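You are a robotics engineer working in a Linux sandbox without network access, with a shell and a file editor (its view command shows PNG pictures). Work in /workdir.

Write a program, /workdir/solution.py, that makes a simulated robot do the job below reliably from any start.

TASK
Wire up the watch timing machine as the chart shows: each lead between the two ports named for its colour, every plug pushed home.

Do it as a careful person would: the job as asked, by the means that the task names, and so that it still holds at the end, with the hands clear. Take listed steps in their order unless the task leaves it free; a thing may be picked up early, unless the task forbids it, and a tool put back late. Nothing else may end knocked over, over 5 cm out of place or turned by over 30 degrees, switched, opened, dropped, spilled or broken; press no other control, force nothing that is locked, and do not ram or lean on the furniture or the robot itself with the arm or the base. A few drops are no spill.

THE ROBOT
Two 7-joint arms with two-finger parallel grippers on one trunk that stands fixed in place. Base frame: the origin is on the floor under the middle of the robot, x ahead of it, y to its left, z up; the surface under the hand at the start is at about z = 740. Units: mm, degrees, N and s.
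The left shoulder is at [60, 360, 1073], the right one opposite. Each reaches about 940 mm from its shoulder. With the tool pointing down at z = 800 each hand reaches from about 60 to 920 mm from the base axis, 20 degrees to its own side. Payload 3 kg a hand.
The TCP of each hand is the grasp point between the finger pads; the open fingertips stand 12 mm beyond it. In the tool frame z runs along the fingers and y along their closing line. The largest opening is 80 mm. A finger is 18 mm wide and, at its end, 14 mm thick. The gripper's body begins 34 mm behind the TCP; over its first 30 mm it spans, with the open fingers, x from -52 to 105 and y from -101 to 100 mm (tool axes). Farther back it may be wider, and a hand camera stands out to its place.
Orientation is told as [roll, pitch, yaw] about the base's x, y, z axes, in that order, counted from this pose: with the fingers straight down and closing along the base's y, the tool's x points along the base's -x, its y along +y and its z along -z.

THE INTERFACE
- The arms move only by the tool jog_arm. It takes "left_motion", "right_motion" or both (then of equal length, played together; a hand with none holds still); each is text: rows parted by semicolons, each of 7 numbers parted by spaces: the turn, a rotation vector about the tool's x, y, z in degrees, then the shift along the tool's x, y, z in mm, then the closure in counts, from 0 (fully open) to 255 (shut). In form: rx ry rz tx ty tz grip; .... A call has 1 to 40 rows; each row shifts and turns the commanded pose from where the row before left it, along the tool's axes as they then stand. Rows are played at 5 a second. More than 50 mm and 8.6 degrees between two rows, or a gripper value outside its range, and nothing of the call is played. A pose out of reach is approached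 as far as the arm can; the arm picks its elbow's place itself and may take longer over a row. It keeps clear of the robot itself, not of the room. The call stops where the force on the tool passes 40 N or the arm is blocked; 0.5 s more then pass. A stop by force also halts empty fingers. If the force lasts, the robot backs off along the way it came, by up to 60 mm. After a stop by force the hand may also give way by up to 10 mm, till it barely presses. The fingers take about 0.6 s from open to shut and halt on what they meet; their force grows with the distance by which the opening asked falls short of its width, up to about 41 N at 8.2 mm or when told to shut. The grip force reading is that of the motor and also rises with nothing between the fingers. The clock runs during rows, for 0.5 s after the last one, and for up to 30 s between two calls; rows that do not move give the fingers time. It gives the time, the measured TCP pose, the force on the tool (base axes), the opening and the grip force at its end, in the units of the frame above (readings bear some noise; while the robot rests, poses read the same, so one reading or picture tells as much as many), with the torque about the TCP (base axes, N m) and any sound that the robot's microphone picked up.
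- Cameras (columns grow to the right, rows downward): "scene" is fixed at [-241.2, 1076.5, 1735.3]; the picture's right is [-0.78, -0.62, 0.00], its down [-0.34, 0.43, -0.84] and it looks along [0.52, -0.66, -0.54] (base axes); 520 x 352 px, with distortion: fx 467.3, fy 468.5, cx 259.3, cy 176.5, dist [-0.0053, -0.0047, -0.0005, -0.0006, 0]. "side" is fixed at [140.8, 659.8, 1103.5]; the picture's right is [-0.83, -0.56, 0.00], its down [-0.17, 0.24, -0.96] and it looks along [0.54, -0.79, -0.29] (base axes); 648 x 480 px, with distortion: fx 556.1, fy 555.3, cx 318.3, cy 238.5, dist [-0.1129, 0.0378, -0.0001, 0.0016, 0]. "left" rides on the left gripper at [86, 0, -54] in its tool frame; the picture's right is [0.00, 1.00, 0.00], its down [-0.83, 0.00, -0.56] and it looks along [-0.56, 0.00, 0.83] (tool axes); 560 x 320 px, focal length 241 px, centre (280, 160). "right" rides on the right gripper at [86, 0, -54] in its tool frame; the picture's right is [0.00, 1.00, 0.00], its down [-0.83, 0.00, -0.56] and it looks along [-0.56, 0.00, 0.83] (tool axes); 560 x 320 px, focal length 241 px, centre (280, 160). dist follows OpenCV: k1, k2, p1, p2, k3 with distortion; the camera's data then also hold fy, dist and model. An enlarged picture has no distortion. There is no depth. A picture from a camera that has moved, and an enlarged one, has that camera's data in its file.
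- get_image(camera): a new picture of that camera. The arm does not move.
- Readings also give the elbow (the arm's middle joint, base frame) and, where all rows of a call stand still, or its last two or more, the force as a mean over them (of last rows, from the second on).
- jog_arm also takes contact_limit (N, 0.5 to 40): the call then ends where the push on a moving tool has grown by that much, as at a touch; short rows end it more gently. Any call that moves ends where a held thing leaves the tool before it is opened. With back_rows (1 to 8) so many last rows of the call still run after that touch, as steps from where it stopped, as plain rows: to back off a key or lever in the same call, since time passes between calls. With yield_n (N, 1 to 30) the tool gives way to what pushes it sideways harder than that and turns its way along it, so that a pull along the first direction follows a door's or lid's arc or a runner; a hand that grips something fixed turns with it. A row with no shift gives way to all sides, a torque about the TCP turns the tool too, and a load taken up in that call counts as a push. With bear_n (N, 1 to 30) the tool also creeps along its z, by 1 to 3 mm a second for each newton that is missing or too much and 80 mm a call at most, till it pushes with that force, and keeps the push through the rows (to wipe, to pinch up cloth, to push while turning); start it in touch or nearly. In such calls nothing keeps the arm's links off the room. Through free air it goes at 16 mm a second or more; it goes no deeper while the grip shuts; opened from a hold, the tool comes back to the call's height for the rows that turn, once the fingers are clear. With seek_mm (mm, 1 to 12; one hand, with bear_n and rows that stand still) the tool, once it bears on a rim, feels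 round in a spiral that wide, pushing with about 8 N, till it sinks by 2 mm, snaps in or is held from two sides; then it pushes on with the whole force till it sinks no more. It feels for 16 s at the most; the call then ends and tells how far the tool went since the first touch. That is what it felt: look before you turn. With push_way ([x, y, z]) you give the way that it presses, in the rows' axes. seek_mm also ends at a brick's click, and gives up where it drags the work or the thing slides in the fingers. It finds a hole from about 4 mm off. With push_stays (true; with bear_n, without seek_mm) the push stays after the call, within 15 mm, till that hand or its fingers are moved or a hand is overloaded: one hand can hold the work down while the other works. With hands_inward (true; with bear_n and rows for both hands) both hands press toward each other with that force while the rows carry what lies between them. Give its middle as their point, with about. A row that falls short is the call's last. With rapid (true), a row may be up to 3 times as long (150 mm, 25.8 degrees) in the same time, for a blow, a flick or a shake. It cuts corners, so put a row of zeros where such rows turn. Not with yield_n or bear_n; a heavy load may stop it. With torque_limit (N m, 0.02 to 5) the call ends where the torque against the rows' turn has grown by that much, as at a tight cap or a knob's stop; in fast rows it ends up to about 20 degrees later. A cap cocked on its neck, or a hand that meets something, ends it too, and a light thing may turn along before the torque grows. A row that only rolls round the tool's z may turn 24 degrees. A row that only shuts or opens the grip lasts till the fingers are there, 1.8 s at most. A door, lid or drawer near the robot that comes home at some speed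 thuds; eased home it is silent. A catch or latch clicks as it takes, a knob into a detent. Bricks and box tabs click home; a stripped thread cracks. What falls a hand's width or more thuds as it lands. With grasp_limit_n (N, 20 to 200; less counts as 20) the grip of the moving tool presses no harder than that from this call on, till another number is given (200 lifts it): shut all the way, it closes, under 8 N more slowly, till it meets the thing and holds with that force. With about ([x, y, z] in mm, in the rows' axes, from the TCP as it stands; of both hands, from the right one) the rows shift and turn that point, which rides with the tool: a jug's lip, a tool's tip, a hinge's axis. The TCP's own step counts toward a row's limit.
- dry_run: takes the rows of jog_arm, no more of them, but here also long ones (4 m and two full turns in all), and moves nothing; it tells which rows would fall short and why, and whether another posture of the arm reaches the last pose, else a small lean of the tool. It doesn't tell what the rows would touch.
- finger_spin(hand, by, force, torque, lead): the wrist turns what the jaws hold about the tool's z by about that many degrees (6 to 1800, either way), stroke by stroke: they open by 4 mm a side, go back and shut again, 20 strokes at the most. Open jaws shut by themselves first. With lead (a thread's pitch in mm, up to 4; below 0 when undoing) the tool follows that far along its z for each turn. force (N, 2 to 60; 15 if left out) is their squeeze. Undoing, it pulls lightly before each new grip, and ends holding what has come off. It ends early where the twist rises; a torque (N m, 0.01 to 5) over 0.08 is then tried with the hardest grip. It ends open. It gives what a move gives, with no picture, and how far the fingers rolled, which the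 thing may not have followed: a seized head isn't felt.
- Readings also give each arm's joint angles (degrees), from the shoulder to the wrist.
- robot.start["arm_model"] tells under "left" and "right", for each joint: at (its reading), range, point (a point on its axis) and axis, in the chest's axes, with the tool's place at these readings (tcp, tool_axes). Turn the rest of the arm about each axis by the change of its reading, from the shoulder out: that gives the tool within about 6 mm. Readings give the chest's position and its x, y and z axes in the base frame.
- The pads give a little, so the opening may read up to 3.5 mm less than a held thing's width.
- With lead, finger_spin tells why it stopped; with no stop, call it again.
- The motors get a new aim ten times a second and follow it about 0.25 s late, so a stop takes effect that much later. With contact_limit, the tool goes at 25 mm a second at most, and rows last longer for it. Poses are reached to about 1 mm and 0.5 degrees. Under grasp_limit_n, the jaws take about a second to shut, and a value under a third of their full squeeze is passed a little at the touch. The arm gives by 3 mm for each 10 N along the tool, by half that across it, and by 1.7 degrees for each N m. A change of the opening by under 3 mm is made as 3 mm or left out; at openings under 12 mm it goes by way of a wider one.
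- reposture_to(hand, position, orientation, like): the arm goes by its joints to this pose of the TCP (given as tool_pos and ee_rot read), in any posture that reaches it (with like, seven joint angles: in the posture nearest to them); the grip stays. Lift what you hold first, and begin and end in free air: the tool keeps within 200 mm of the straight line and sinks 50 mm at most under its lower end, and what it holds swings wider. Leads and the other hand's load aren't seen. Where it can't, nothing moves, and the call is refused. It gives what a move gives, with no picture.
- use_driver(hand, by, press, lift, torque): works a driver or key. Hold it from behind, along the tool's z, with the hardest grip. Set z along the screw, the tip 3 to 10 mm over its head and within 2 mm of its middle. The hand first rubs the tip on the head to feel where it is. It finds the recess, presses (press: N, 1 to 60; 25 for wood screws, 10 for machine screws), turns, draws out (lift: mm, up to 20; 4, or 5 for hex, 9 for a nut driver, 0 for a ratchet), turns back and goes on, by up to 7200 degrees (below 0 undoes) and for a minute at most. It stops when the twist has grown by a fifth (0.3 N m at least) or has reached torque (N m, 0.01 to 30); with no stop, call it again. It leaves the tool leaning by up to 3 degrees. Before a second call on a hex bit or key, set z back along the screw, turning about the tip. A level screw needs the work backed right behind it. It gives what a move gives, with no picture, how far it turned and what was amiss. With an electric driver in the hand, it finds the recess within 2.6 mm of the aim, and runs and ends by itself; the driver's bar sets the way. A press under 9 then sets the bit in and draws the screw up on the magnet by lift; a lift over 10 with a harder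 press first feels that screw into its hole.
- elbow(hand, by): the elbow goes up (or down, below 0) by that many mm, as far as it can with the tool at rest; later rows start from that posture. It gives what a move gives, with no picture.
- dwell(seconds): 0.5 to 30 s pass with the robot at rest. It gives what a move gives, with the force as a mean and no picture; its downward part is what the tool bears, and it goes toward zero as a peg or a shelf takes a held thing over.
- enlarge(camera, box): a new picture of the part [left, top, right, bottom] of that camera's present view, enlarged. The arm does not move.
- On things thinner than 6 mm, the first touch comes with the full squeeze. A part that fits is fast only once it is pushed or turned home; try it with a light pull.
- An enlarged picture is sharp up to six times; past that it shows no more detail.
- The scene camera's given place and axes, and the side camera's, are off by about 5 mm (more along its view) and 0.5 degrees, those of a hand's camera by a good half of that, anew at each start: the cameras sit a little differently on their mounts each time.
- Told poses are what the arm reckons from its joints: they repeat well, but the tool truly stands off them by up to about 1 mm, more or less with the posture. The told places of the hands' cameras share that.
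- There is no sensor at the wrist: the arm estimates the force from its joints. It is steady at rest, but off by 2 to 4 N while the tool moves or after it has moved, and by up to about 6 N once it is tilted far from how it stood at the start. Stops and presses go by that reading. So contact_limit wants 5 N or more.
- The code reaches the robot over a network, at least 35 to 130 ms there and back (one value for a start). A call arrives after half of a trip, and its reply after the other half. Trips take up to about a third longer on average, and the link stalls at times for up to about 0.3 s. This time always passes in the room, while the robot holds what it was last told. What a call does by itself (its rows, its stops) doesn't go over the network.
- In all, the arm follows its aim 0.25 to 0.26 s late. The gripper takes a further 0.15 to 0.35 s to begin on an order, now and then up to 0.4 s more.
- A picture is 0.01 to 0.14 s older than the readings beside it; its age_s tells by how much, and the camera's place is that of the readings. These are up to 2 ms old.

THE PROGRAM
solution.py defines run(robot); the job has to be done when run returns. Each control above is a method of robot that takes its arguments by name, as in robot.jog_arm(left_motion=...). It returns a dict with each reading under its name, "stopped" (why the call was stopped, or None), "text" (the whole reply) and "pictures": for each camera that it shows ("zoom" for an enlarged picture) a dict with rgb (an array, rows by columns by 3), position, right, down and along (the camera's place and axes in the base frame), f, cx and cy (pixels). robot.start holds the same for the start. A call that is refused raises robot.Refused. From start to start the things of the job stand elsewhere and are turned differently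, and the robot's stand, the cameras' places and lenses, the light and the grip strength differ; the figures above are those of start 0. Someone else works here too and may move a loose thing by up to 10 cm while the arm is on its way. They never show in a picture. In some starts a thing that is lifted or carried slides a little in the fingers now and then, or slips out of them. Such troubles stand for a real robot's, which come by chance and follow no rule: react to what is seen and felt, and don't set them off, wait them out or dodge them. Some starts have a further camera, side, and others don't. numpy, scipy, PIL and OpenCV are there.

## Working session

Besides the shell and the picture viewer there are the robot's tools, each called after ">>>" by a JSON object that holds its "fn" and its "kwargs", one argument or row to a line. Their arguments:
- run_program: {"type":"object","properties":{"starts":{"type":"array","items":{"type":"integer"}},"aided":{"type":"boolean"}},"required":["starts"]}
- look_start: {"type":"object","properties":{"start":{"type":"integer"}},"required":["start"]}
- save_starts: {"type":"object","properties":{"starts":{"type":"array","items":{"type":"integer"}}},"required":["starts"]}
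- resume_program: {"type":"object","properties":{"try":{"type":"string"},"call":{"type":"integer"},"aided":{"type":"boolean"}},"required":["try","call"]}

Start 0 reads:
t: 0.0
left_tool_pos: [530.9, 165.3, 1076.0]
left_ee_rot: [0.0, 0.1, -0.1]
left_contact_force: [0.0, 0.0, 0.0]
left_torque: [0.0, 0.0, 0.0]
left_finger_gap: 79.9
left_gripper_force: 0.0
left_joint angles: [17.5, -6.7, 4.8, 125.5, 0.7, 61.2, 21.9]
left_elbow: [100.9, 340.1, 1395.8]
right_tool_pos: [503.9, -364.1, 1022.0]
right_ee_rot: [0.0, 0.0, 0.0]
right_contact_force: [0.0, 0.0, 0.0]
right_torque: [0.0, 0.0, 0.0]
right_finger_gap: 79.9
right_gripper_force: 0.0
right_joint angles: [-1.7, -14.3, 1.1, 142.1, 0.3, 52.2, -0.8]
right_elbow: [62.2, -357.9, 1399.9]
chest position: [0.0, 0.0, 1073.0]
chest axes: [[1.0, 0.0, 0.0], [0.0, 1.0, 0.0], [0.0, 0.0, 1.0]]
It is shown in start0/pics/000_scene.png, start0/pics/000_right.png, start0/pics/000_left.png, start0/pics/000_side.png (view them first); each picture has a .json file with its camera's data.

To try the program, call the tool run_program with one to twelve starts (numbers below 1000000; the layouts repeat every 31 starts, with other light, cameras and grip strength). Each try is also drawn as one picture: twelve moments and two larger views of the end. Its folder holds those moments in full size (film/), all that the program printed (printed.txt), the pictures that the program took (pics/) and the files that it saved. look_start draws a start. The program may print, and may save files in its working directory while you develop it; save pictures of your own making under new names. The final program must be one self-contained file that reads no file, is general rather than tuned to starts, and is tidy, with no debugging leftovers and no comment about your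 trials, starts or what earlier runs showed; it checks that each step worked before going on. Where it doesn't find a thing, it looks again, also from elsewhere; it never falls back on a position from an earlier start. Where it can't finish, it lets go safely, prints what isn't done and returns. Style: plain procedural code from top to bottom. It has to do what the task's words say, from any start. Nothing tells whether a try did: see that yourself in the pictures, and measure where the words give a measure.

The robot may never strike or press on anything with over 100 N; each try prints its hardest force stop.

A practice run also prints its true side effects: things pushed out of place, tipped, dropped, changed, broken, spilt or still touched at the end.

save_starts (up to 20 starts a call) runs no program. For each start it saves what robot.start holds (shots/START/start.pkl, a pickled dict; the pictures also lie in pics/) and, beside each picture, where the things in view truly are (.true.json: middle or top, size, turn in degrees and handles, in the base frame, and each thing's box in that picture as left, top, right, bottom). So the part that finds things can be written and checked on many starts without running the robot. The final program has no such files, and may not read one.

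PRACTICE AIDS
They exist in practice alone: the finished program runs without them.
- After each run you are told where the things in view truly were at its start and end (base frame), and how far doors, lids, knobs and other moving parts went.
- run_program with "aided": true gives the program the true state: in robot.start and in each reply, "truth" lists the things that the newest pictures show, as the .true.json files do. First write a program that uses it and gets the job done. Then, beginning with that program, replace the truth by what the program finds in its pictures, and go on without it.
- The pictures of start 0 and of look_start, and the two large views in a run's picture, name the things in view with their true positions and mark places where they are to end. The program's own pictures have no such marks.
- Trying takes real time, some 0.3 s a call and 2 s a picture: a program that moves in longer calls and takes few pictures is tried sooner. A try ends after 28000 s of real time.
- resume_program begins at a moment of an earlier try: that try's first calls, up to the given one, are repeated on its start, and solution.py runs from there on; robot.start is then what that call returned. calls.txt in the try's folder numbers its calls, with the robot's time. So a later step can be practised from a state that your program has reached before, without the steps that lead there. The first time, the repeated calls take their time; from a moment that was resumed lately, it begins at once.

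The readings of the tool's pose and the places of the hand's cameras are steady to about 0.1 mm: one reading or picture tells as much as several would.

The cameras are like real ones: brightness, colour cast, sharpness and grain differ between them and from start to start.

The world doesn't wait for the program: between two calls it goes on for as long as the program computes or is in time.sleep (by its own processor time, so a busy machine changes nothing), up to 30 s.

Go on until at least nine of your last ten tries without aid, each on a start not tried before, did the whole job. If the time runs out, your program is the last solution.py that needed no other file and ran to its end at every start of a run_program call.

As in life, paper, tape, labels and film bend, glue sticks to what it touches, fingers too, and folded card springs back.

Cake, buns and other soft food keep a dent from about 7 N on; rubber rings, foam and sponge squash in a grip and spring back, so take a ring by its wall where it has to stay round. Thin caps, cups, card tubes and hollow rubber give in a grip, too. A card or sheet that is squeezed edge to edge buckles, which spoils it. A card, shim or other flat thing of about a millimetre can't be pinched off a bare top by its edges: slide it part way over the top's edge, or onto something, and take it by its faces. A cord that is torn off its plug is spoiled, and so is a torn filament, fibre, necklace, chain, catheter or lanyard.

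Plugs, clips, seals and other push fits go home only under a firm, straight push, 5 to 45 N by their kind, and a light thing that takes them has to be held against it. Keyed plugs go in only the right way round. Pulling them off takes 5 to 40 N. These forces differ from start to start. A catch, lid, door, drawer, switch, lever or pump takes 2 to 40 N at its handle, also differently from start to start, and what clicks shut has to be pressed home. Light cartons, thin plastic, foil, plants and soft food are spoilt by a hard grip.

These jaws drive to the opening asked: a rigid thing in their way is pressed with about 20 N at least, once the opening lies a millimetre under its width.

```bash
cd /workdir; ls -laR . | head -50; for f in start0/pics/*.json; do echo $f; cat $f; echo; done; nproc; free -g; python3 -c "import cv2, numpy, scipy; print(cv2.__version__, numpy.__version__, scipy.__version__)"
```

```text
.:
total 16
drwxr-xr-x  4 agent agent 4096 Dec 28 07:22 .
drwxr-xr-x 22 root  root  4096 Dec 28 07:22 ..
drwxr-xr-x  2 agent agent 4096 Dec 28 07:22 pics
drwxr-xr-x  3 agent agent 4096 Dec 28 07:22 start0

./pics:
total 8
drwxr-xr-x 2 agent agent 4096 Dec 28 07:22 .
drwxr-xr-x 4 agent agent 4096 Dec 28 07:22 ..

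./start0:
total 12
drwxr-xr-x 3 agent agent 4096 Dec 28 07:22 .
drwxr-xr-x 4 agent agent 4096 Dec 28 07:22 ..
drwxr-xr-x 2 agent agent 4096 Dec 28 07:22 pics

./start0/pics:
total 1288
drwxr-xr-x 2 agent agent   4096 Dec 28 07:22 .
drwxr-xr-x 3 agent agent   4096 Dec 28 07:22 ..
-rw-r--r-- 1 agent agent    193 Jan  1  1970 000_left.json
-rw-r--r-- 1 agent agent 272377 Jan  1  1970 000_left.png
-rw-r--r-- 1 agent agent    194 Jan  1  1970 000_right.json
-rw-r--r-- 1 agent agent 248611 Jan  1  1970 000_right.png
-rw-r--r-- 1 agent agent    279 Jan  1  1970 000_scene.json
-rw-r--r-- 1 agent agent 262063 Jan  1  1970 000_scene.png
-rw-r--r-- 1 agent agent    276 Jan  1  1970 000_side.json
-rw-r--r-- 1 agent agent 507612 Jan  1  1970 000_side.png
start0/pics/000_left.json
{"position": [444.4, 167.2, 1130.7], "right": [-0.0003, 1.0, 0.0004], "down": [0.8274, 0.0001, 0.5616], "along": [0.5616, 0.0006, -0.8274], "f": 241.4, "cx": 280.0, "cy": 160.0, "age_s": 0.041}
start0/pics/000_right.json
{"position": [417.5, -364.6, 1077.3], "right": [-0.0023, 1.0, 0.0002], "down": [0.8273, 0.0019, 0.5618], "along": [0.5618, 0.0014, -0.8273], "f": 241.4, "cx": 280.0, "cy": 160.0, "age_s": 0.048}
start0/pics/000_scene.json
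{"position": [-241.2, 1076.5, 1735.3], "right": [-0.7826, -0.6226, 0.0], "down": [-0.3383, 0.4252, -0.8395], "along": [0.5226, -0.657, -0.5434], "f": 467.3, "cx": 259.3, "cy": 176.5, "fy": 468.5, "dist": [-0.0053, -0.0047, -0.0005, -0.0006, 0], "model": "radial", "age_s": 0.047}
start0/pics/000_side.json
{"position": [140.8, 659.8, 1103.5], "right": [-0.8268, -0.5625, 0.0], "down": [-0.1652, 0.2429, -0.9559], "along": [0.5377, -0.7903, -0.2938], "f": 556.1, "cx": 318.3, "cy": 238.5, "fy": 555.3, "dist": [-0.1129, 0.0378, -0.0001, 0.0016, 0], "model": "radial", "age_s": 0.021}
2
               total        used        free      shared  buff/cache   available
Mem:               3           0           3           0           0           3
Swap:              0           0           0
4.12.0 2.3.5 1.16.1
```

View /workdir/start0/pics/000_scene.png

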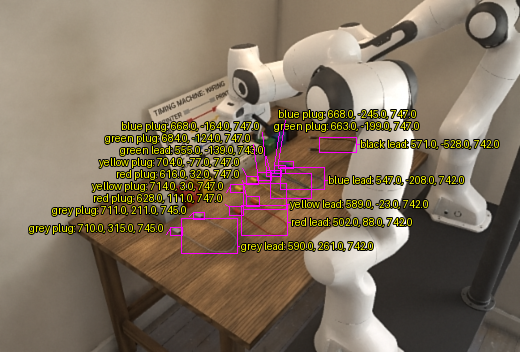

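View /workdir/start0/pics/000_right.png

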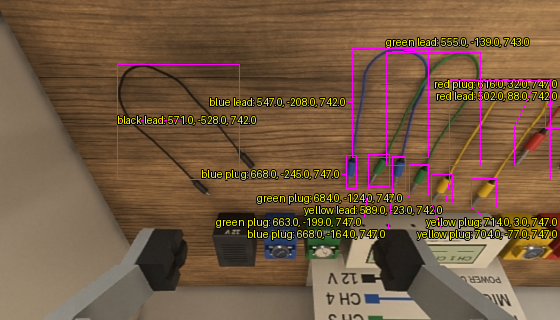

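View /workdir/start0/pics/000_left.png

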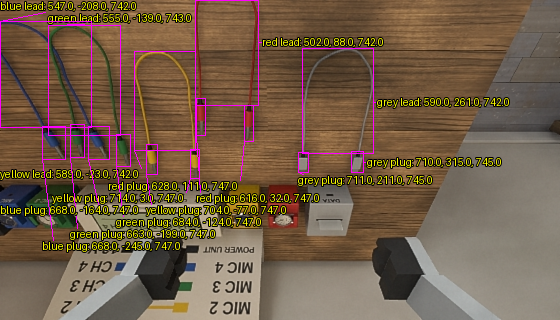

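View /workdir/start0/pics/000_side.png

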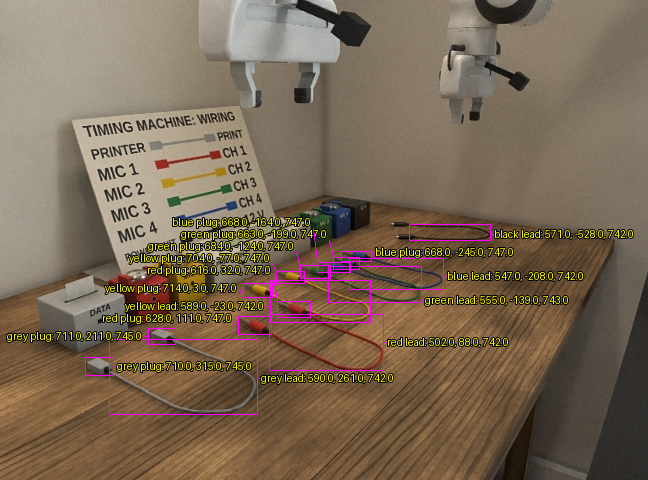

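>>> {"fn": "save_starts", "kwargs": {
  "starts": [0,1,2,3,4,5,6,7,8,9,10,11]
}}

```text
shots/0: start.pkl, pics/000_scene.true.json, pics/000_right.true.json, pics/000_left.true.json, pics/000_side.true.json
shots/1: start.pkl, pics/000_scene.true.json, pics/000_right.true.json, pics/000_left.true.json, pics/000_side.true.json
shots/2: start.pkl, pics/000_scene.true.json, pics/000_right.true.json, pics/000_left.true.json, pics/000_side.true.json
shots/3: start.pkl, pics/000_scene.true.json, pics/000_right.true.json, pics/000_left.true.json, pics/000_side.true.json
shots/4: start.pkl, pics/000_scene.true.json, pics/000_right.true.json, pics/000_left.true.json, pics/000_side.true.json
shots/5: start.pkl, pics/000_scene.true.json, pics/000_right.true.json, pics/000_left.true.json, pics/000_side.true.json
shots/6: start.pkl, pics/000_scene.true.json, pics/000_right.true.json, pics/000_left.true.json, pics/000_side.true.json
shots/7: start.pkl, pics/000_scene.true.json, pics/000_right.true.json, pics/000_left.true.json, pics/000_side.true.json
shots/8: start.pkl, pics/000_scene.true.json, pics/000_right.true.json, pics/000_left.true.json, pics/000_side.true.json
shots/9: start.pkl, pics/000_scene.true.json, pics/000_right.true.json, pics/000_left.true.json, pics/000_side.true.json
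shots/10: start.pkl, pics/000_scene.true.json, pics/000_right.true.json, pics/000_left.true.json, pics/000_side.true.json
shots/11: start.pkl, pics/000_scene.true.json, pics/000_right.true.json, pics/000_left.true.json, pics/000_side.true.json
```

```bash
cd /workdir; ls shots/0 shots/0/pics; cat shots/0/pics/000_right.true.json; echo; cat shots/0/pics/000_side.true.json; python3 -c "
import pickle
d=pickle.load(open('shots/0/start.pkl','rb'))
for k,v in d.items():
    if k!='pictures': print(k, v)
print(d['pictures'].keys(), d['pictures']['left'].keys())
"
```

```text
shots/0:
pics
start.pkl

shots/0/pics:
000_left.json
000_left.png
000_left.true.json
000_right.json
000_right.png
000_right.true.json
000_scene.json
000_scene.png
000_scene.true.json
000_side.json
000_side.png
000_side.true.json
{"time_s": 0.0, "things": [{"name": "grey lead", "centre": [590.0, 261.0, 742.0], "corners": [[690.0, 210.0, 745.0], [689.0, 314.0, 745.0], [520.0, 290.0, 742.0], [527.0, 226.0, 742.0]], "top_z": 745.0}, {"name": "grey plug", "centre": [710.0, 315.0, 745.0], "size": [17.0, 10.0, 47.0], "yaw": -89.0, "tilt": 90, "foot_top_z": [740.0, 750.0]}, {"name": "grey plug", "centre": [711.0, 211.0, 745.0], "size": [17.0, 10.0, 47.0], "yaw": -89.0, "tilt": 90, "foot_top_z": [740.0, 750.0]}, {"name": "red lead", "centre": [502.0, 88.0, 742.0], "corners": [[596.0, 116.0, 747.0], [444.0, 125.0, 742.0], [443.0, 64.0, 742.0], [585.0, 36.0, 747.0]], "top_z": 747.0, "box": [545, 105, 560, 128]}, {"name": "red plug", "centre": [628.0, 111.0, 747.0], "size": [14.0, 14.0, 68.0], "yaw": -98.0, "tilt": 90, "foot_top_z": [740.0, 754.0]}, {"name": "red plug", "centre": [616.0, 32.0, 747.0], "size": [14.0, 14.0, 68.0], "yaw": -98.0, "tilt": 90, "foot_top_z": [740.0, 754.0], "box": [514, 127, 549, 165]}, {"name":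 "yellow lead", "centre": [589.0, -23.0, 742.0], "corners": [[682.0, 7.0, 747.0], [525.0, 6.0, 742.0], [524.0, -42.0, 742.0], [673.0, -73.0, 747.0]], "top_z": 747.0, "box": [449, 80, 550, 179]}, {"name": "yellow plug", "centre": [714.0, 3.0, 747.0], "size": [14.0, 14.0, 68.0], "yaw": -97.0, "tilt": 90, "foot_top_z": [740.0, 754.0], "box": [471, 178, 496, 207]}, {"name": "yellow plug", "centre": [704.0, -77.0, 747.0], "size": [14.0, 14.0, 68.0], "yaw": -97.0, "tilt": 90, "foot_top_z": [740.0, 754.0], "box": [431, 174, 452, 203]}, {"name": "green lead", "centre": [555.0, -139.0, 743.0], "corners": [[652.0, -121.0, 747.0], [498.0, -102.0, 742.0], [489.0, -154.0, 745.0], [632.0, -191.0, 747.0]], "top_z": 747.0, "box": [386, 52, 480, 165]}, {"name": "green plug", "centre": [684.0, -124.0, 747.0], "size": [14.0, 14.0, 68.0], "yaw": -96.0, "tilt": 90, "foot_top_z": [740.0, 754.0], "box": [409, 164, 428, 195]}, {"name": "green plug", "centre": [663.0, -199.0, 747.0], "size": [14.0, 14.0, 68.0], "yaw": -104.0, "tilt": 90, "foot_top_z": [738.0, 755.0], "box": [368, 154, 389, 186]}, {"name": "blue lead", "centre": [547.0, -208.0, 742.0], "corners": [[636.0, -245.0, 747.0], [636.0, -165.0, 747.0], [491.0, -175.0, 742.0], [486.0, -240.0, 742.0]], "top_z": 747.0, "box": [352, 48, 428, 157]}, {"name": "blue plug", "centre": [668.0, -164.0, 747.0], "size": [14.0, 14.0, 68.0], "yaw": -87.0, "tilt": 90, "foot_top_z": [740.0, 754.0], "box": [392, 156, 405, 189]}, {"name": "blue plug", "centre": [668.0, -245.0, 747.0], "size": [14.0, 14.0, 68.0], "yaw": -89.0, "tilt": 90, "foot_top_z": [740.0, 754.0], "box": [346, 155, 356, 188]}, {"name": "black lead", "centre": [571.0, -528.0, 742.0], "corners": [[683.0, -518.0, 746.0], [626.0, -430.0, 746.0], [496.0, -542.0, 742.0], [537.0, -592.0, 742.0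]], "top_z": 746.0, "box": [117, 64, 239, 179]}]}
{"time_s": 0.0, "things": [{"name": "grey lead", "centre": [590.0, 261.0, 742.0], "corners": [[690.0, 210.0, 745.0], [689.0, 314.0, 745.0], [520.0, 290.0, 742.0], [527.0, 226.0, 742.0]], "top_z": 745.0, "box": [109, 339, 257, 414]}, {"name": "grey plug", "centre": [710.0, 315.0, 745.0], "size": [17.0, 10.0, 47.0], "yaw": -89.0, "tilt": 90, "foot_top_z": [740.0, 750.0], "box": [85, 357, 113, 375]}, {"name": "grey plug", "centre": [711.0, 211.0, 745.0], "size": [17.0, 10.0, 47.0], "yaw": -89.0, "tilt": 90, "foot_top_z": [740.0, 750.0], "box": [148, 328, 175, 344]}, {"name": "red lead", "centre": [502.0, 88.0, 742.0], "corners": [[596.0, 116.0, 747.0], [444.0, 125.0, 742.0], [443.0, 64.0, 742.0], [585.0, 36.0, 747.0]], "top_z": 747.0, "box": [269, 314, 383, 370]}, {"name": "red plug", "centre": [628.0, 111.0, 747.0], "size": [14.0, 14.0, 68.0], "yaw": -98.0, "tilt": 90, "foot_top_z": [740.0, 754.0], "box": [238, 316, 271, 334]}, {"name": "red plug", "centre": [616.0, 32.0, 747.0], "size": [14.0, 14.0, 68.0], "yaw": -98.0, "tilt": 90, "foot_top_z": [740.0, 754.0], "box": [277, 301, 310, 317]}, {"name": "yellow lead", "centre": [589.0, -23.0, 742.0], "corners": [[682.0, 7.0, 747.0], [525.0, 6.0, 742.0], [524.0, -42.0, 742.0], [673.0, -73.0, 747.0]], "top_z": 747.0, "box": [270, 280, 370, 322]}, {"name": "yellow plug", "centre": [714.0, 3.0, 747.0], "size": [14.0, 14.0, 68.0], "yaw": -97.0, "tilt": 90, "foot_top_z": [740.0, 754.0], "box": [243, 283, 272, 297]}, {"name": "yellow plug", "centre": [704.0, -77.0, 747.0], "size": [14.0, 14.0, 68.0], "yaw": -97.0, "tilt": 90, "foot_top_z": [740.0, 754.0], "box": [276, 271, 304, 283]}, {"name": "green lead", "centre": [555.0, -139.0, 743.0], "corners": [[652.0, -121.0, 747.0], [498.0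, -102.0, 742.0], [489.0, -154.0, 745.0], [632.0, -191.0, 747.0]], "top_z": 747.0, "box": [328, 266, 421, 302]}, {"name": "green plug", "centre": [684.0, -124.0, 747.0], "size": [14.0, 14.0, 68.0], "yaw": -96.0, "tilt": 90, "foot_top_z": [740.0, 754.0], "box": [300, 265, 330, 278]}, {"name": "green plug", "centre": [663.0, -199.0, 747.0], "size": [14.0, 14.0, 68.0], "yaw": -104.0, "tilt": 90, "foot_top_z": [738.0, 755.0], "box": [333, 257, 359, 269]}, {"name": "blue lead", "centre": [547.0, -208.0, 742.0], "corners": [[636.0, -245.0, 747.0], [636.0, -165.0, 747.0], [491.0, -175.0, 742.0], [486.0, -240.0, 742.0]], "top_z": 747.0, "box": [349, 258, 443, 289]}, {"name": "blue plug", "centre": [668.0, -164.0, 747.0], "size": [14.0, 14.0, 68.0], "yaw": -87.0, "tilt": 90, "foot_top_z": [740.0, 754.0], "box": [317, 262, 350, 272]}, {"name": "blue plug", "centre": [668.0, -245.0, 747.0], "size": [14.0, 14.0, 68.0], "yaw": -89.0, "tilt": 90, "foot_top_z": [740.0, 754.0], "box": [341, 251, 371, 261]}, {"name": "black lead", "centre": [571.0, -528.0, 742.0], "corners": [[683.0, -518.0, 746.0], [626.0, -430.0, 746.0], [496.0, -542.0, 742.0], [537.0, -592.0, 742.0]], "top_z": 746.0, "box": [409, 224, 490, 240]}]}stopped None
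text t: 0.0
left_tool_pos: [530.9, 165.3, 1076.0]
left_ee_rot: [0.0, 0.1, -0.1]
left_contact_force: [0.0, 0.0, 0.0]
left_torque: [0.0, 0.0, 0.0]
left_finger_gap: 79.9
left_gripper_force: 0.0
left_joint angles: [17.5, -6.7, 4.8, 125.5, 0.7, 61.2, 21.9]
left_elbow: [100.9, 340.1, 1395.8]
right_tool_pos: [503.9, -364.1, 1022.0]
right_ee_rot: [0.0, 0.0, 0.0]
right_contact_force: [0.0, 0.0, 0.0]
right_torque: [0.0, 0.0, 0.0]
right_finger_gap: 79.9
right_gripper_force: 0.0
right_joint angles: [-1.7, -14.3, 1.1, 142.1, 0.3, 52.2, -0.8]
right_elbow: [62.2, -357.9, 1399.9]
chest position: [0.0, 0.0, 1073.0]
chest axes: [[1.0, 0.0, 0.0], [0.0, 1.0, 0.0], [0.0, 0.0, 1.0]]
t 0.0
left_tool_pos [530.9, 165.3, 1076.0]
left_ee_rot [0.0, 0.1, -0.1]
left_contact_force [0.0, 0.0, 0.0]
left_torque [0.0, 0.0, 0.0]
left_finger_gap 79.9
left_gripper_force 0.0
left_joint angles [17.5, -6.7, 4.8, 125.5, 0.7, 61.2, 21.9]
left_elbow [100.9, 340.1, 1395.8]
right_tool_pos [503.9, -364.1, 1022.0]
right_ee_rot [0.0, 0.0, 0.0]
right_contact_force [0.0, 0.0, 0.0]
right_torque [0.0, 0.0, 0.0]
right_finger_gap 79.9
right_gripper_force 0.0
right_joint angles [-1.7, -14.3, 1.1, 142.1, 0.3, 52.2, -0.8]
right_elbow [62.2, -357.9, 1399.9]
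chest position [0.0, 0.0, 1073.0]
chest axes [[1.0, 0.0, 0.0], [0.0, 1.0, 0.0], [0.0, 0.0, 1.0]]
arm_model {'left': {'at': [17.45, -6.66, 4.85, 125.51, 0.66, 61.17, 21.89], 'range': [[-164.0, 164.0], [-99.0, 99.0], [-164.0, 164.0], [6.0, 174.0], [-164.0, 164.0], [-33.0, 179.0], [-209.0, 119.0]], 'point': [[60.0, 360.0, 0.0], [60.0, 360.0, 0.0], [25.1, 371.0, 313.9], [100.9, 339.8, 323.4], [449.3, 198.4, 210.2], [449.3, 198.4, 210.2], [530.8, 165.5, 103.1]], 'axis': [[0.0, 0.0, -1.0], [0.2999, 0.954, 0.0], [0.1106, -0.0348, -0.9933], [0.3789, 0.9254, 0.0098], [-0.8121, 0.3274, 0.4829], [0.3738, 0.9275, -0.0003], [0.0009, -0.0001, 1.0]], 'slides': [False, False, False, False, False, False, False], 'tcp': [530.7, 165.5, 3.1], 'tool_axes': [[-1.0, 0.0011, 0.0009], [0.0011, 1.0, 0.0001], [-0.0009, 0.0001, -1.0]]}, 'right': {'at': [-1.7, -14.26, 1.15, 142.11, 0.35, 52.18, -0.85], 'range': [[-164.0, 164.0], [-99.0, 99.0], [-164.0, 164.0], [6.0, 174.0], [-164.0, 164.0], [-33.0, 179.0], [-209.0, 119.0]], 'point': [[60.0, -360.0, 0.0], [60.0, -360.0, 0.0], [-17.8, -357.7, 306.3], [62.2, -358.4, 326.6], [416.0, -362.9, 156.1], [416.0, -362.9, 156.1], [503.9, -364.2, 49.0]], 'axis': [[0.0, 0.0, 1.0], [0.0297, 0.9996, 0.0], [-0.2462, 0.0073, 0.9692], [0.0103, 0.9999, -0.0049], [0.7895, -0.0112, -0.6136], [0.014, 0.9999, -0.0001], [-0.0005, -0.0001, -1.0]], 'slides': [False, False, False, False, False, False, False], 'tcp': [503.8, -364.2, -51.0], 'tool_axes': [[-1.0, -0.0007, 0.0005], [-0.0007, 1.0, -0.0001], [-0.0005, -0.0001, -1.0]]}}
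dict_keys(['scene', 'right', 'left', 'side']) dict_keys(['position', 'right', 'down', 'along', 'f', 'cx', 'cy', 'age_s', 'rgb'])
```

>>> {"fn": "save_starts", "kwargs": {
  "starts": [12,13,14,15,16,17,18,19,20]
}}

```text
shots/12: start.pkl, pics/000_scene.true.json, pics/000_right.true.json, pics/000_left.true.json, pics/000_side.true.json
shots/13: start.pkl, pics/000_scene.true.json, pics/000_right.true.json, pics/000_left.true.json, pics/000_side.true.json
shots/14: start.pkl, pics/000_scene.true.json, pics/000_right.true.json, pics/000_left.true.json, pics/000_side.true.json
shots/15: start.pkl, pics/000_scene.true.json, pics/000_right.true.json, pics/000_left.true.json, pics/000_side.true.json
shots/16: start.pkl, pics/000_scene.true.json, pics/000_right.true.json, pics/000_left.true.json, pics/000_side.true.json
shots/17: start.pkl, pics/000_scene.true.json, pics/000_right.true.json, pics/000_left.true.json, pics/000_side.true.json
shots/18: start.pkl, pics/000_scene.true.json, pics/000_right.true.json, pics/000_left.true.json, pics/000_side.true.json
shots/19: start.pkl, pics/000_scene.true.json, pics/000_right.true.json, pics/000_left.true.json, pics/000_side.true.json
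shots/20: start.pkl, pics/000_scene.true.json, pics/000_right.true.json, pics/000_left.true.json, pics/000_side.true.json
```

```bash
cd /workdir; mkdir -p tmp; cat > mont.py <<'E'
import sys, cv2, numpy as np
def mont(files, cols, out, scale=1.0, labels=None):
    ims=[cv2.imread(f) if isinstance(f,str) else f for f in files]
    ims=[i if i is not None else np.zeros((10,10,3),np.uint8) for i in ims]
    ims=[cv2.resize(i,None,fx=scale,fy=scale,interpolation=cv2.INTER_CUBIC if scale>1 else cv2.INTER_AREA) for i in ims]
    h=max(i.shape[0] for i in ims); w=max(i.shape[1] for i in ims)
    rows=(len(ims)+cols-1)//cols
    M=np.zeros((rows*h,cols*w,3),np.uint8)
    for k,i in enumerate(ims):
        i=i.copy()
        if labels: cv2.putText(i,str(labels[k]),(4,16),0,0.55,(0,255,255),2)
        M[k//cols*h:k//cols*h+i.shape[0],k%cols*w:k%cols*w+i.shape[1]]=i
    cv2.imwrite(out,M)
if __name__=='__main__':
    mont(sys.argv[4:],int(sys.argv[2]),sys.argv[1],float(sys.argv[3]),[f.split('/')[-1][:-4] for f in sys.argv[4:]])
E
python3 -c "
from mont import mont
import cv2
mont([f'shots/{s}/pics/000_{c}.png' for s in range(0,6) for c in ('right','left','scene')],3,'tmp/a.png',1.0,[s for s in range(6) for c in range(3)])
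mont(['shots/0/pics/000_side.png'],1,'tmp/b.png',2.0)
"
for s in $(seq 0 20); do ls shots/$s/pics | grep -c side; done | tr '\n' ' '
```

```text
3 3 3 3 3 3 3 3 3 3 3 3 3 3 3 3 3 3 3 3 3 
```

View /workdir/tmp/a.png

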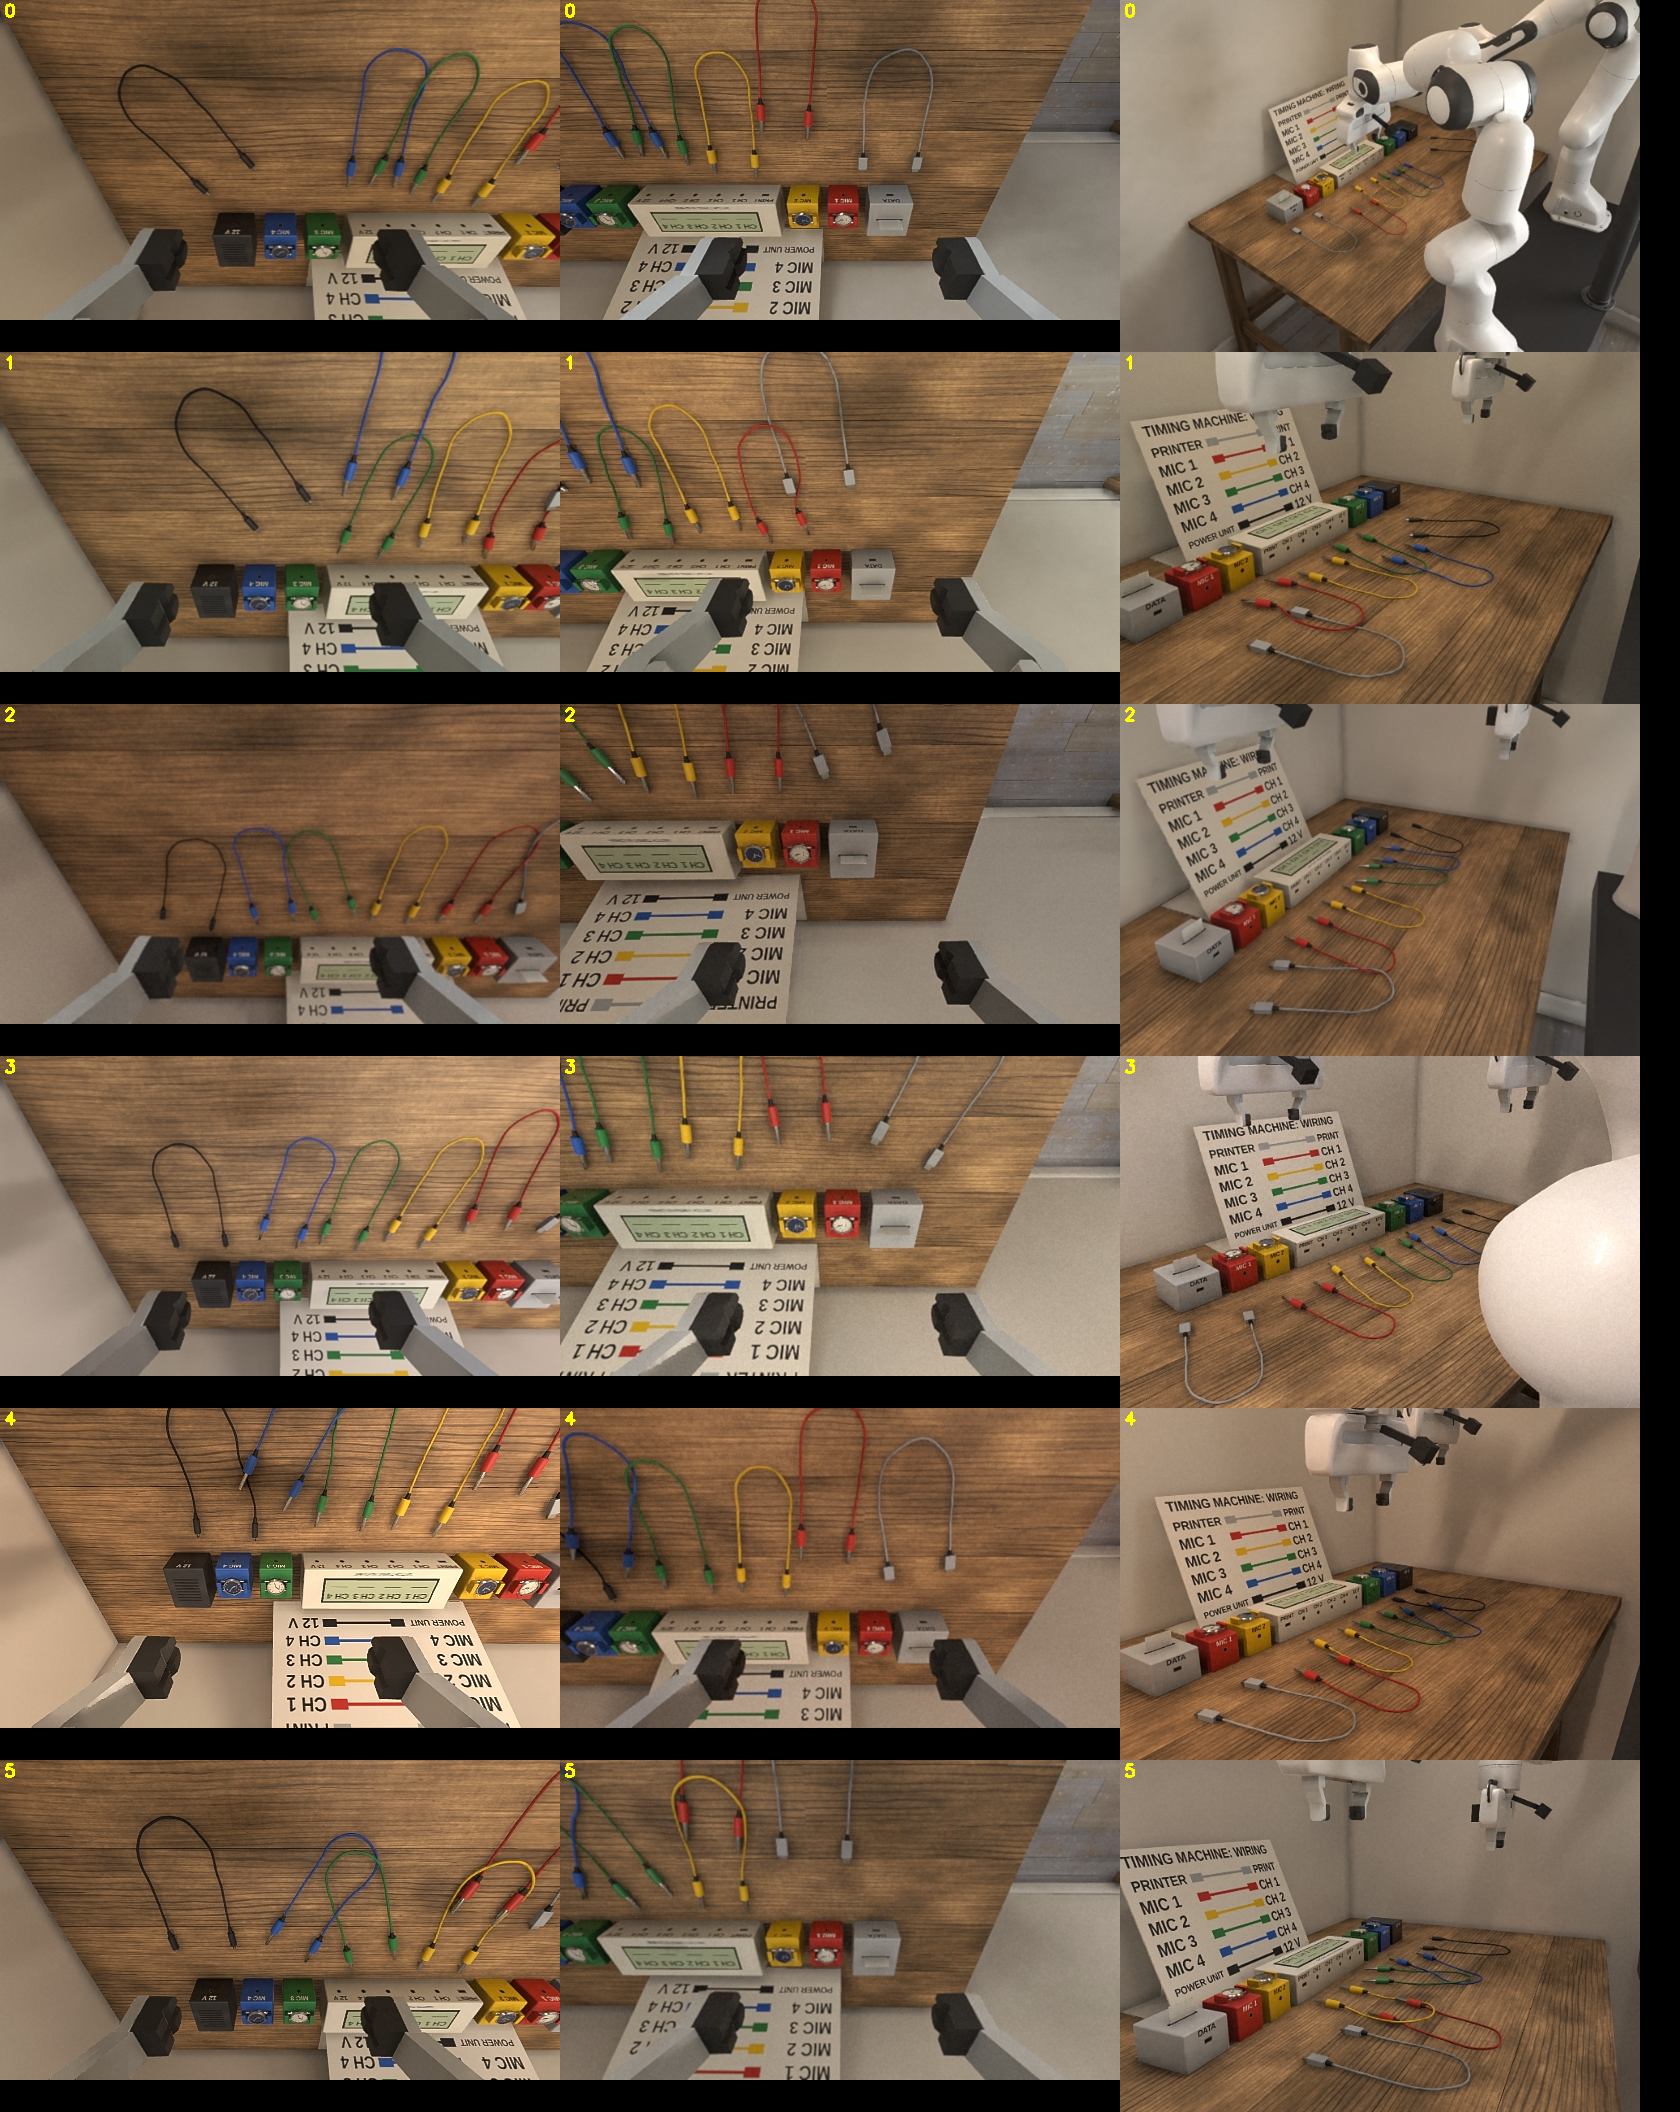

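View /workdir/tmp/b.png

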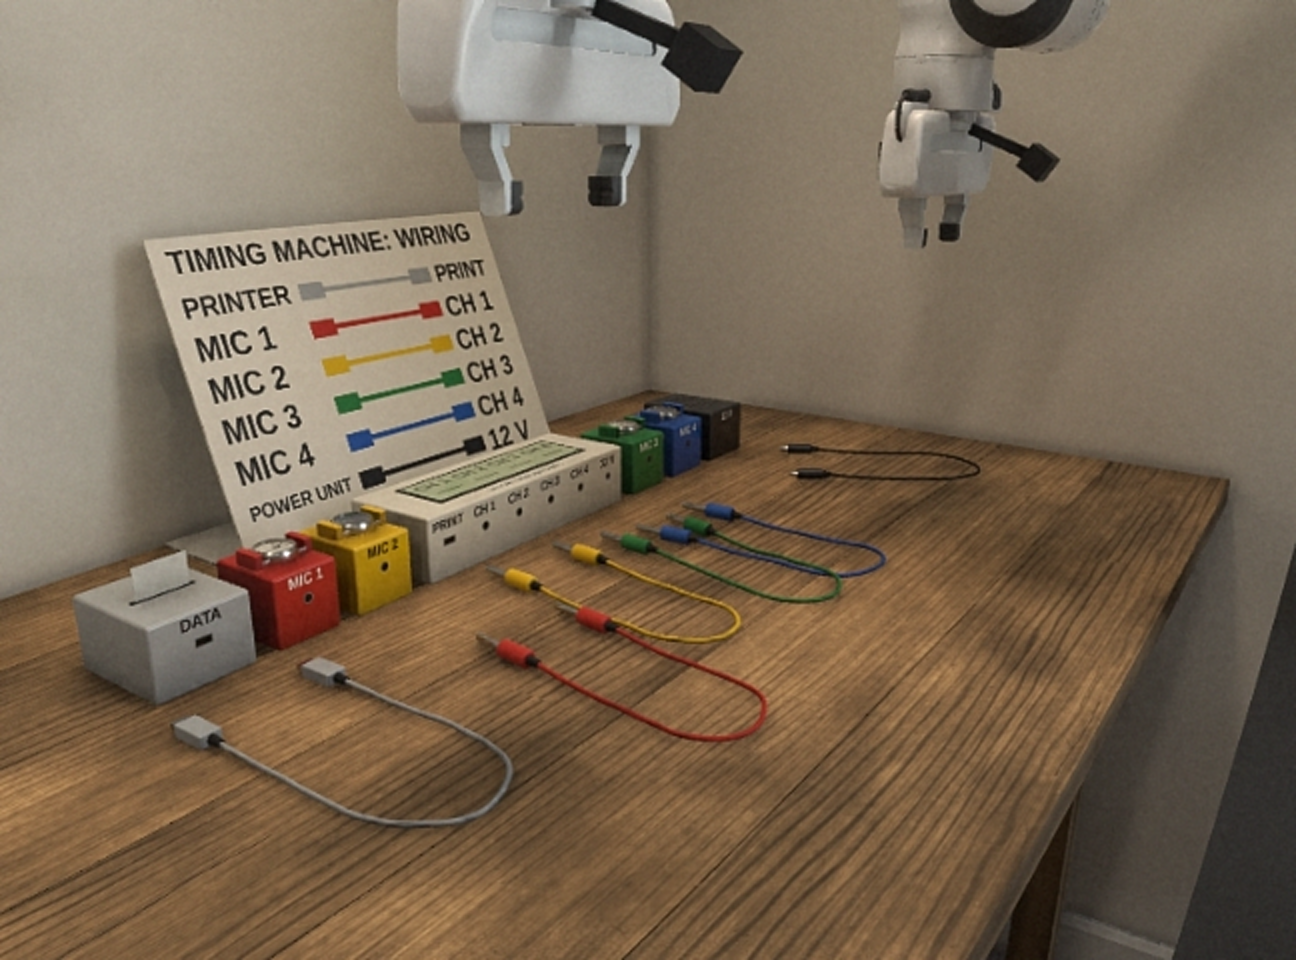

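```bash
cd /workdir; python3 -c "
from mont import mont
import cv2
mont([f'shots/{s}/pics/000_side.png' for s in range(6,21)],3,'tmp/a.png',0.9,[s for s in range(6,21)])
"
python3 - <<'E'
import json,pickle
for s in range(21):
    d=pickle.load(open(f'/workdir/shots/{s}/start.pkl','rb'))
    th={}
    for c in ('left','right','side','scene'):
        for t in json.load(open(f'/workdir/shots/{s}/pics/000_{c}.true.json'))['things']:
            th[(t['name'],tuple(t['centre']))]=t
    print(s,d['left_tool_pos'],d['right_tool_pos'],d['chest position'],d['arm_model']['left']['point'][0], sorted(set(k[0] for k in th))[:0])
    print('   ',' '.join(f"{k[0][:3]}({k[1][0]:.0f},{k[1][1]:.0f},{k[1][2]:.0f},{t['yaw']+90:.0f})" for k,t in th.items() if 'plug' in k[0]), [k[0] for k in th if 'plug' not in k[0] and 'lead' not in k[0]])
E
```

```text
0 [530.9, 165.3, 1076.0] [503.9, -364.1, 1022.0] [0.0, 0.0, 1073.0] [60.0, 360.0, 0.0] []
    gre(710,315,745,1) gre(711,211,745,1) red(628,111,747,-8) red(616,32,747,-8) yel(714,3,747,-7) yel(704,-77,747,-7) gre(684,-124,747,-6) gre(663,-199,747,-14) blu(668,-164,747,3) blu(668,-245,747,1) []
1 [508.8, 250.8, 1058.6] [503.6, -278.4, 1023.5] [-0.0, -0.0, 1073.1] [60.0, 360.0, 0.0] []
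    gre(601,267,745,9) gre(617,164,745,9) red(696,180,747,16) red(718,103,747,16) yel(682,55,747,4) yel(688,-25,747,4) gre(720,-83,747,-11) gre(704,-162,747,-11) blu(588,-93,747,-6) blu(579,-173,747,-6) []
2 [671.5, 191.5, 1109.4] [406.1, -331.7, 1055.6] [0.1, -0.1, 1073.0] [60.0, 360.0, 0.0] []
    gre(636,260,745,23) gre(672,163,745,20) red(686,93,747,-5) red(685,13,747,-7) yel(691,-54,747,-6) yel(684,-134,747,-6) gre(670,-182,747,22) gre(700,-256,747,22) blu(681,-305,747,9) blu(694,-384,747,9) []
3 [648.0, 217.8, 1084.5] [474.3, -252.0, 1078.6] [0.0, -0.0, 1072.9] [60.0, 360.0, 0.0] []
    gre(708,377,745,-25) gre(665,283,745,-25) red(648,199,747,4) red(653,119,747,4) yel(698,51,747,-15) yel(678,-26,747,-15) gre(703,-83,747,-13) gre(685,-161,747,-13) blu(697,-208,747,-17) blu(674,-285,747,-17) []
4 [513.1, 155.8, 1041.0] [614.0, -230.6, 1094.1] [-0.0, -0.2, 1072.9] [60.0, 360.0, 0.0] []
    gre(651,345,745,12) gre(674,244,745,12) red(622,173,747,-6) red(614,94,747,-6) yel(699,59,747,-10) yel(686,-20,747,-10) gre(690,-77,747,-6) gre(680,-159,747,-9) blu(654,-206,747,-28) blu(618,-279,747,-28) []
5 [587.4, 349.5, 1081.3] [494.6, -174.3, 1018.1] [0.1, 0.0, 1073.1] [60.0, 360.0, 0.0] []
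    gre(627,359,745,-2) gre(623,255,745,-2) red(602,189,747,-15) red(581,112,747,-15) yel(716,174,747,-6) yel(707,94,747,-6) gre(684,29,747,19) gre(713,-44,747,20) blu(690,-111,747,-22) blu(648,-179,747,-28) []
6 [619.2, 221.0, 1054.7] [645.5, -268.1, 1041.2] [0.1, -0.0, 1073.0] [60.0, 360.0, 0.0] []
    gre(688,351,745,26) gre(734,258,745,26) red(643,93,747,6) red(622,5,747,2) yel(673,53,747,10) yel(666,-31,747,9) gre(717,-72,747,-5) gre(701,-151,747,-12) blu(605,-99,747,4) blu(608,-180,747,3) []
7 [615.2, 281.9, 1077.9] [512.4, -256.2, 1002.5] [0.1, 0.0, 1073.1] [60.0, 360.0, 0.0] []
    gre(614,231,745,8) gre(628,130,745,4) red(702,174,747,-3) red(693,93,747,-4) yel(711,60,747,0) yel(711,-20,747,0) gre(701,-59,747,-2) gre(699,-138,747,-2) blu(620,-102,747,-13) blu(599,-178,747,-14) []
8 [452.3, 283.5, 1096.8] [644.1, -221.0, 1035.2] [-0.1, -0.1, 1073.1] [60.0, 360.0, 0.0] []
    gre(684,448,745,-3) gre(679,344,745,-3) red(688,194,747,-3) red(683,115,747,-3) yel(684,146,747,0) yel(684,66,747,0) gre(714,11,747,1) gre(715,-69,747,1) blu(589,-3,747,16) blu(611,-81,747,15) []
9 [520.2, 168.6, 1031.3] [615.7, -261.4, 1005.2] [0.0, 0.1, 1072.9] [60.0, 360.0, 0.0] []
    gre(581,249,745,24) gre(615,151,745,20) red(679,99,747,0) red(679,22,747,-5) yel(711,60,747,0) yel(689,-16,747,1) gre(694,-59,747,-19) gre(679,-139,747,-20) blu(663,-193,747,1) blu(665,-273,747,1) []
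10 [530.4, 179.2, 1046.6] [502.3, -215.2, 1088.4] [-0.1, 0.1, 1072.8] [60.0, 360.0, 0.0] []
    gre(656,345,745,20) gre(692,248,745,20) red(625,105,747,4) red(630,25,747,4) yel(717,50,747,0) yel(717,-30,747,0) gre(705,-75,747,-15) gre(684,-152,747,-15) blu(709,-196,747,-4) blu(704,-276,747,-4) []
11 [547.1, 202.1, 1058.7] [593.6, -186.5, 1091.8] [0.0, -0.1, 1073.0] [60.0, 360.0, 0.0] []
    gre(710,426,745,7) gre(722,323,745,7) red(703,265,747,1) red(704,185,747,1) yel(666,118,747,-10) yel(653,39,747,-10) gre(690,-25,747,12) gre(706,-103,747,12) blu(686,-146,747,2) blu(681,-226,747,-5) []
12 [503.1, 209.5, 1109.8] [481.0, -206.6, 1091.6] [0.0, 0.0, 1073.1] [60.0, 360.0, 0.0] []
    gre(666,363,745,30) gre(718,273,745,30) red(678,200,747,24) red(710,126,747,23) yel(682,45,747,-5) yel(673,-34,747,-9) gre(704,-77,747,-4) gre(699,-157,747,-4) blu(685,-194,747,9) blu(697,-273,747,8) []
13 [643.7, 241.8, 1055.4] [590.3, -337.1, 1097.8] [0.1, -0.0, 1073.0] [60.0, 360.0, 0.0] []
    gre(657,337,745,12) gre(678,235,745,12) red(656,188,747,-3) red(652,108,747,-3) yel(676,74,747,18) yel(704,-4,747,5) gre(703,38,747,-7) gre(690,-42,747,-6) blu(659,-111,747,-3) blu(654,-191,747,-4) []
14 [486.6, 165.7, 1072.0] [524.5, -231.0, 1092.3] [-0.1, -0.1, 1073.0] [60.0, 360.0, 0.0] []
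    gre(634,370,745,-11) gre(614,268,745,-11) red(638,225,747,10) red(651,146,747,10) yel(677,100,747,-4) yel(671,21,747,-4) gre(676,-20,747,-14) gre(657,-98,747,-14) blu(694,-158,747,4) blu(699,-238,747,4) []
15 [584.7, 232.3, 1047.6] [486.9, -283.1, 1075.3] [-0.1, -0.1, 1073.1] [60.0, 360.0, 0.0] []
    gre(637,251,745,-6) gre(626,147,745,-6) red(717,212,747,-10) red(704,133,747,-10) yel(695,-25,747,-1) yel(693,-105,747,-2) gre(682,-67,747,-9) gre(669,-145,747,-9) blu(653,-200,747,17) blu(676,-277,747,17) []
16 [628.1, 167.3, 1023.6] [514.6, -282.3, 1091.0] [-0.1, -0.0, 1072.9] [60.0, 360.0, 0.0] []
    gre(581,194,745,20) gre(617,97,745,20) red(703,166,747,3) red(706,86,747,3) yel(668,13,747,-14) yel(649,-65,747,-14) gre(678,-123,747,-7) gre(669,-202,747,-7) blu(631,-163,747,-3) blu(627,-242,747,-3) []
17 [552.1, 196.7, 1105.8] [555.6, -302.6, 1000.8] [0.0, 0.1, 1073.1] [60.0, 360.0, 0.0] []
    gre(719,349,745,-35) gre(660,263,745,-35) red(602,162,747,18) red(626,86,747,18) yel(711,60,747,0) yel(711,-20,747,0) gre(700,-53,747,4) gre(706,-133,747,4) blu(614,-133,747,9) blu(626,-213,747,8) []
18 [605.4, 261.6, 1026.6] [523.6, -269.2, 1040.7] [-0.0, -0.0, 1072.9] [60.0, 360.0, 0.0] []
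    gre(650,341,745,10) gre(668,239,745,10) red(632,178,747,-3) red(628,98,747,-3) yel(659,44,747,-3) yel(655,-36,747,-3) gre(696,-87,747,-3) gre(692,-166,747,-3) blu(690,-215,747,5) blu(698,-295,747,5) []
19 [549.6, 203.4, 1028.6] [481.7, -205.0, 1065.7] [0.1, -0.2, 1072.9] [60.0, 360.0, 0.0] []
    gre(727,399,745,-6) gre(716,296,745,-6) red(694,248,747,0) red(694,168,747,0) yel(680,110,747,15) yel(701,33,747,15) gre(692,-38,747,6) gre(704,-116,747,9) blu(670,-80,747,-6) blu(665,-157,747,-6) []
20 [517.4, 236.5, 1085.5] [603.8, -250.2, 1052.0] [0.1, -0.0, 1073.2] [60.0, 360.0, 0.0] []
    gre(627,429,745,-18) gre(596,330,745,-18) red(659,278,747,15) red(675,199,747,11) yel(654,150,747,3) yel(660,73,747,-5) gre(715,36,747,-4) gre(709,-44,747,-4) blu(635,-107,747,23) blu(665,-179,747,25) []
```

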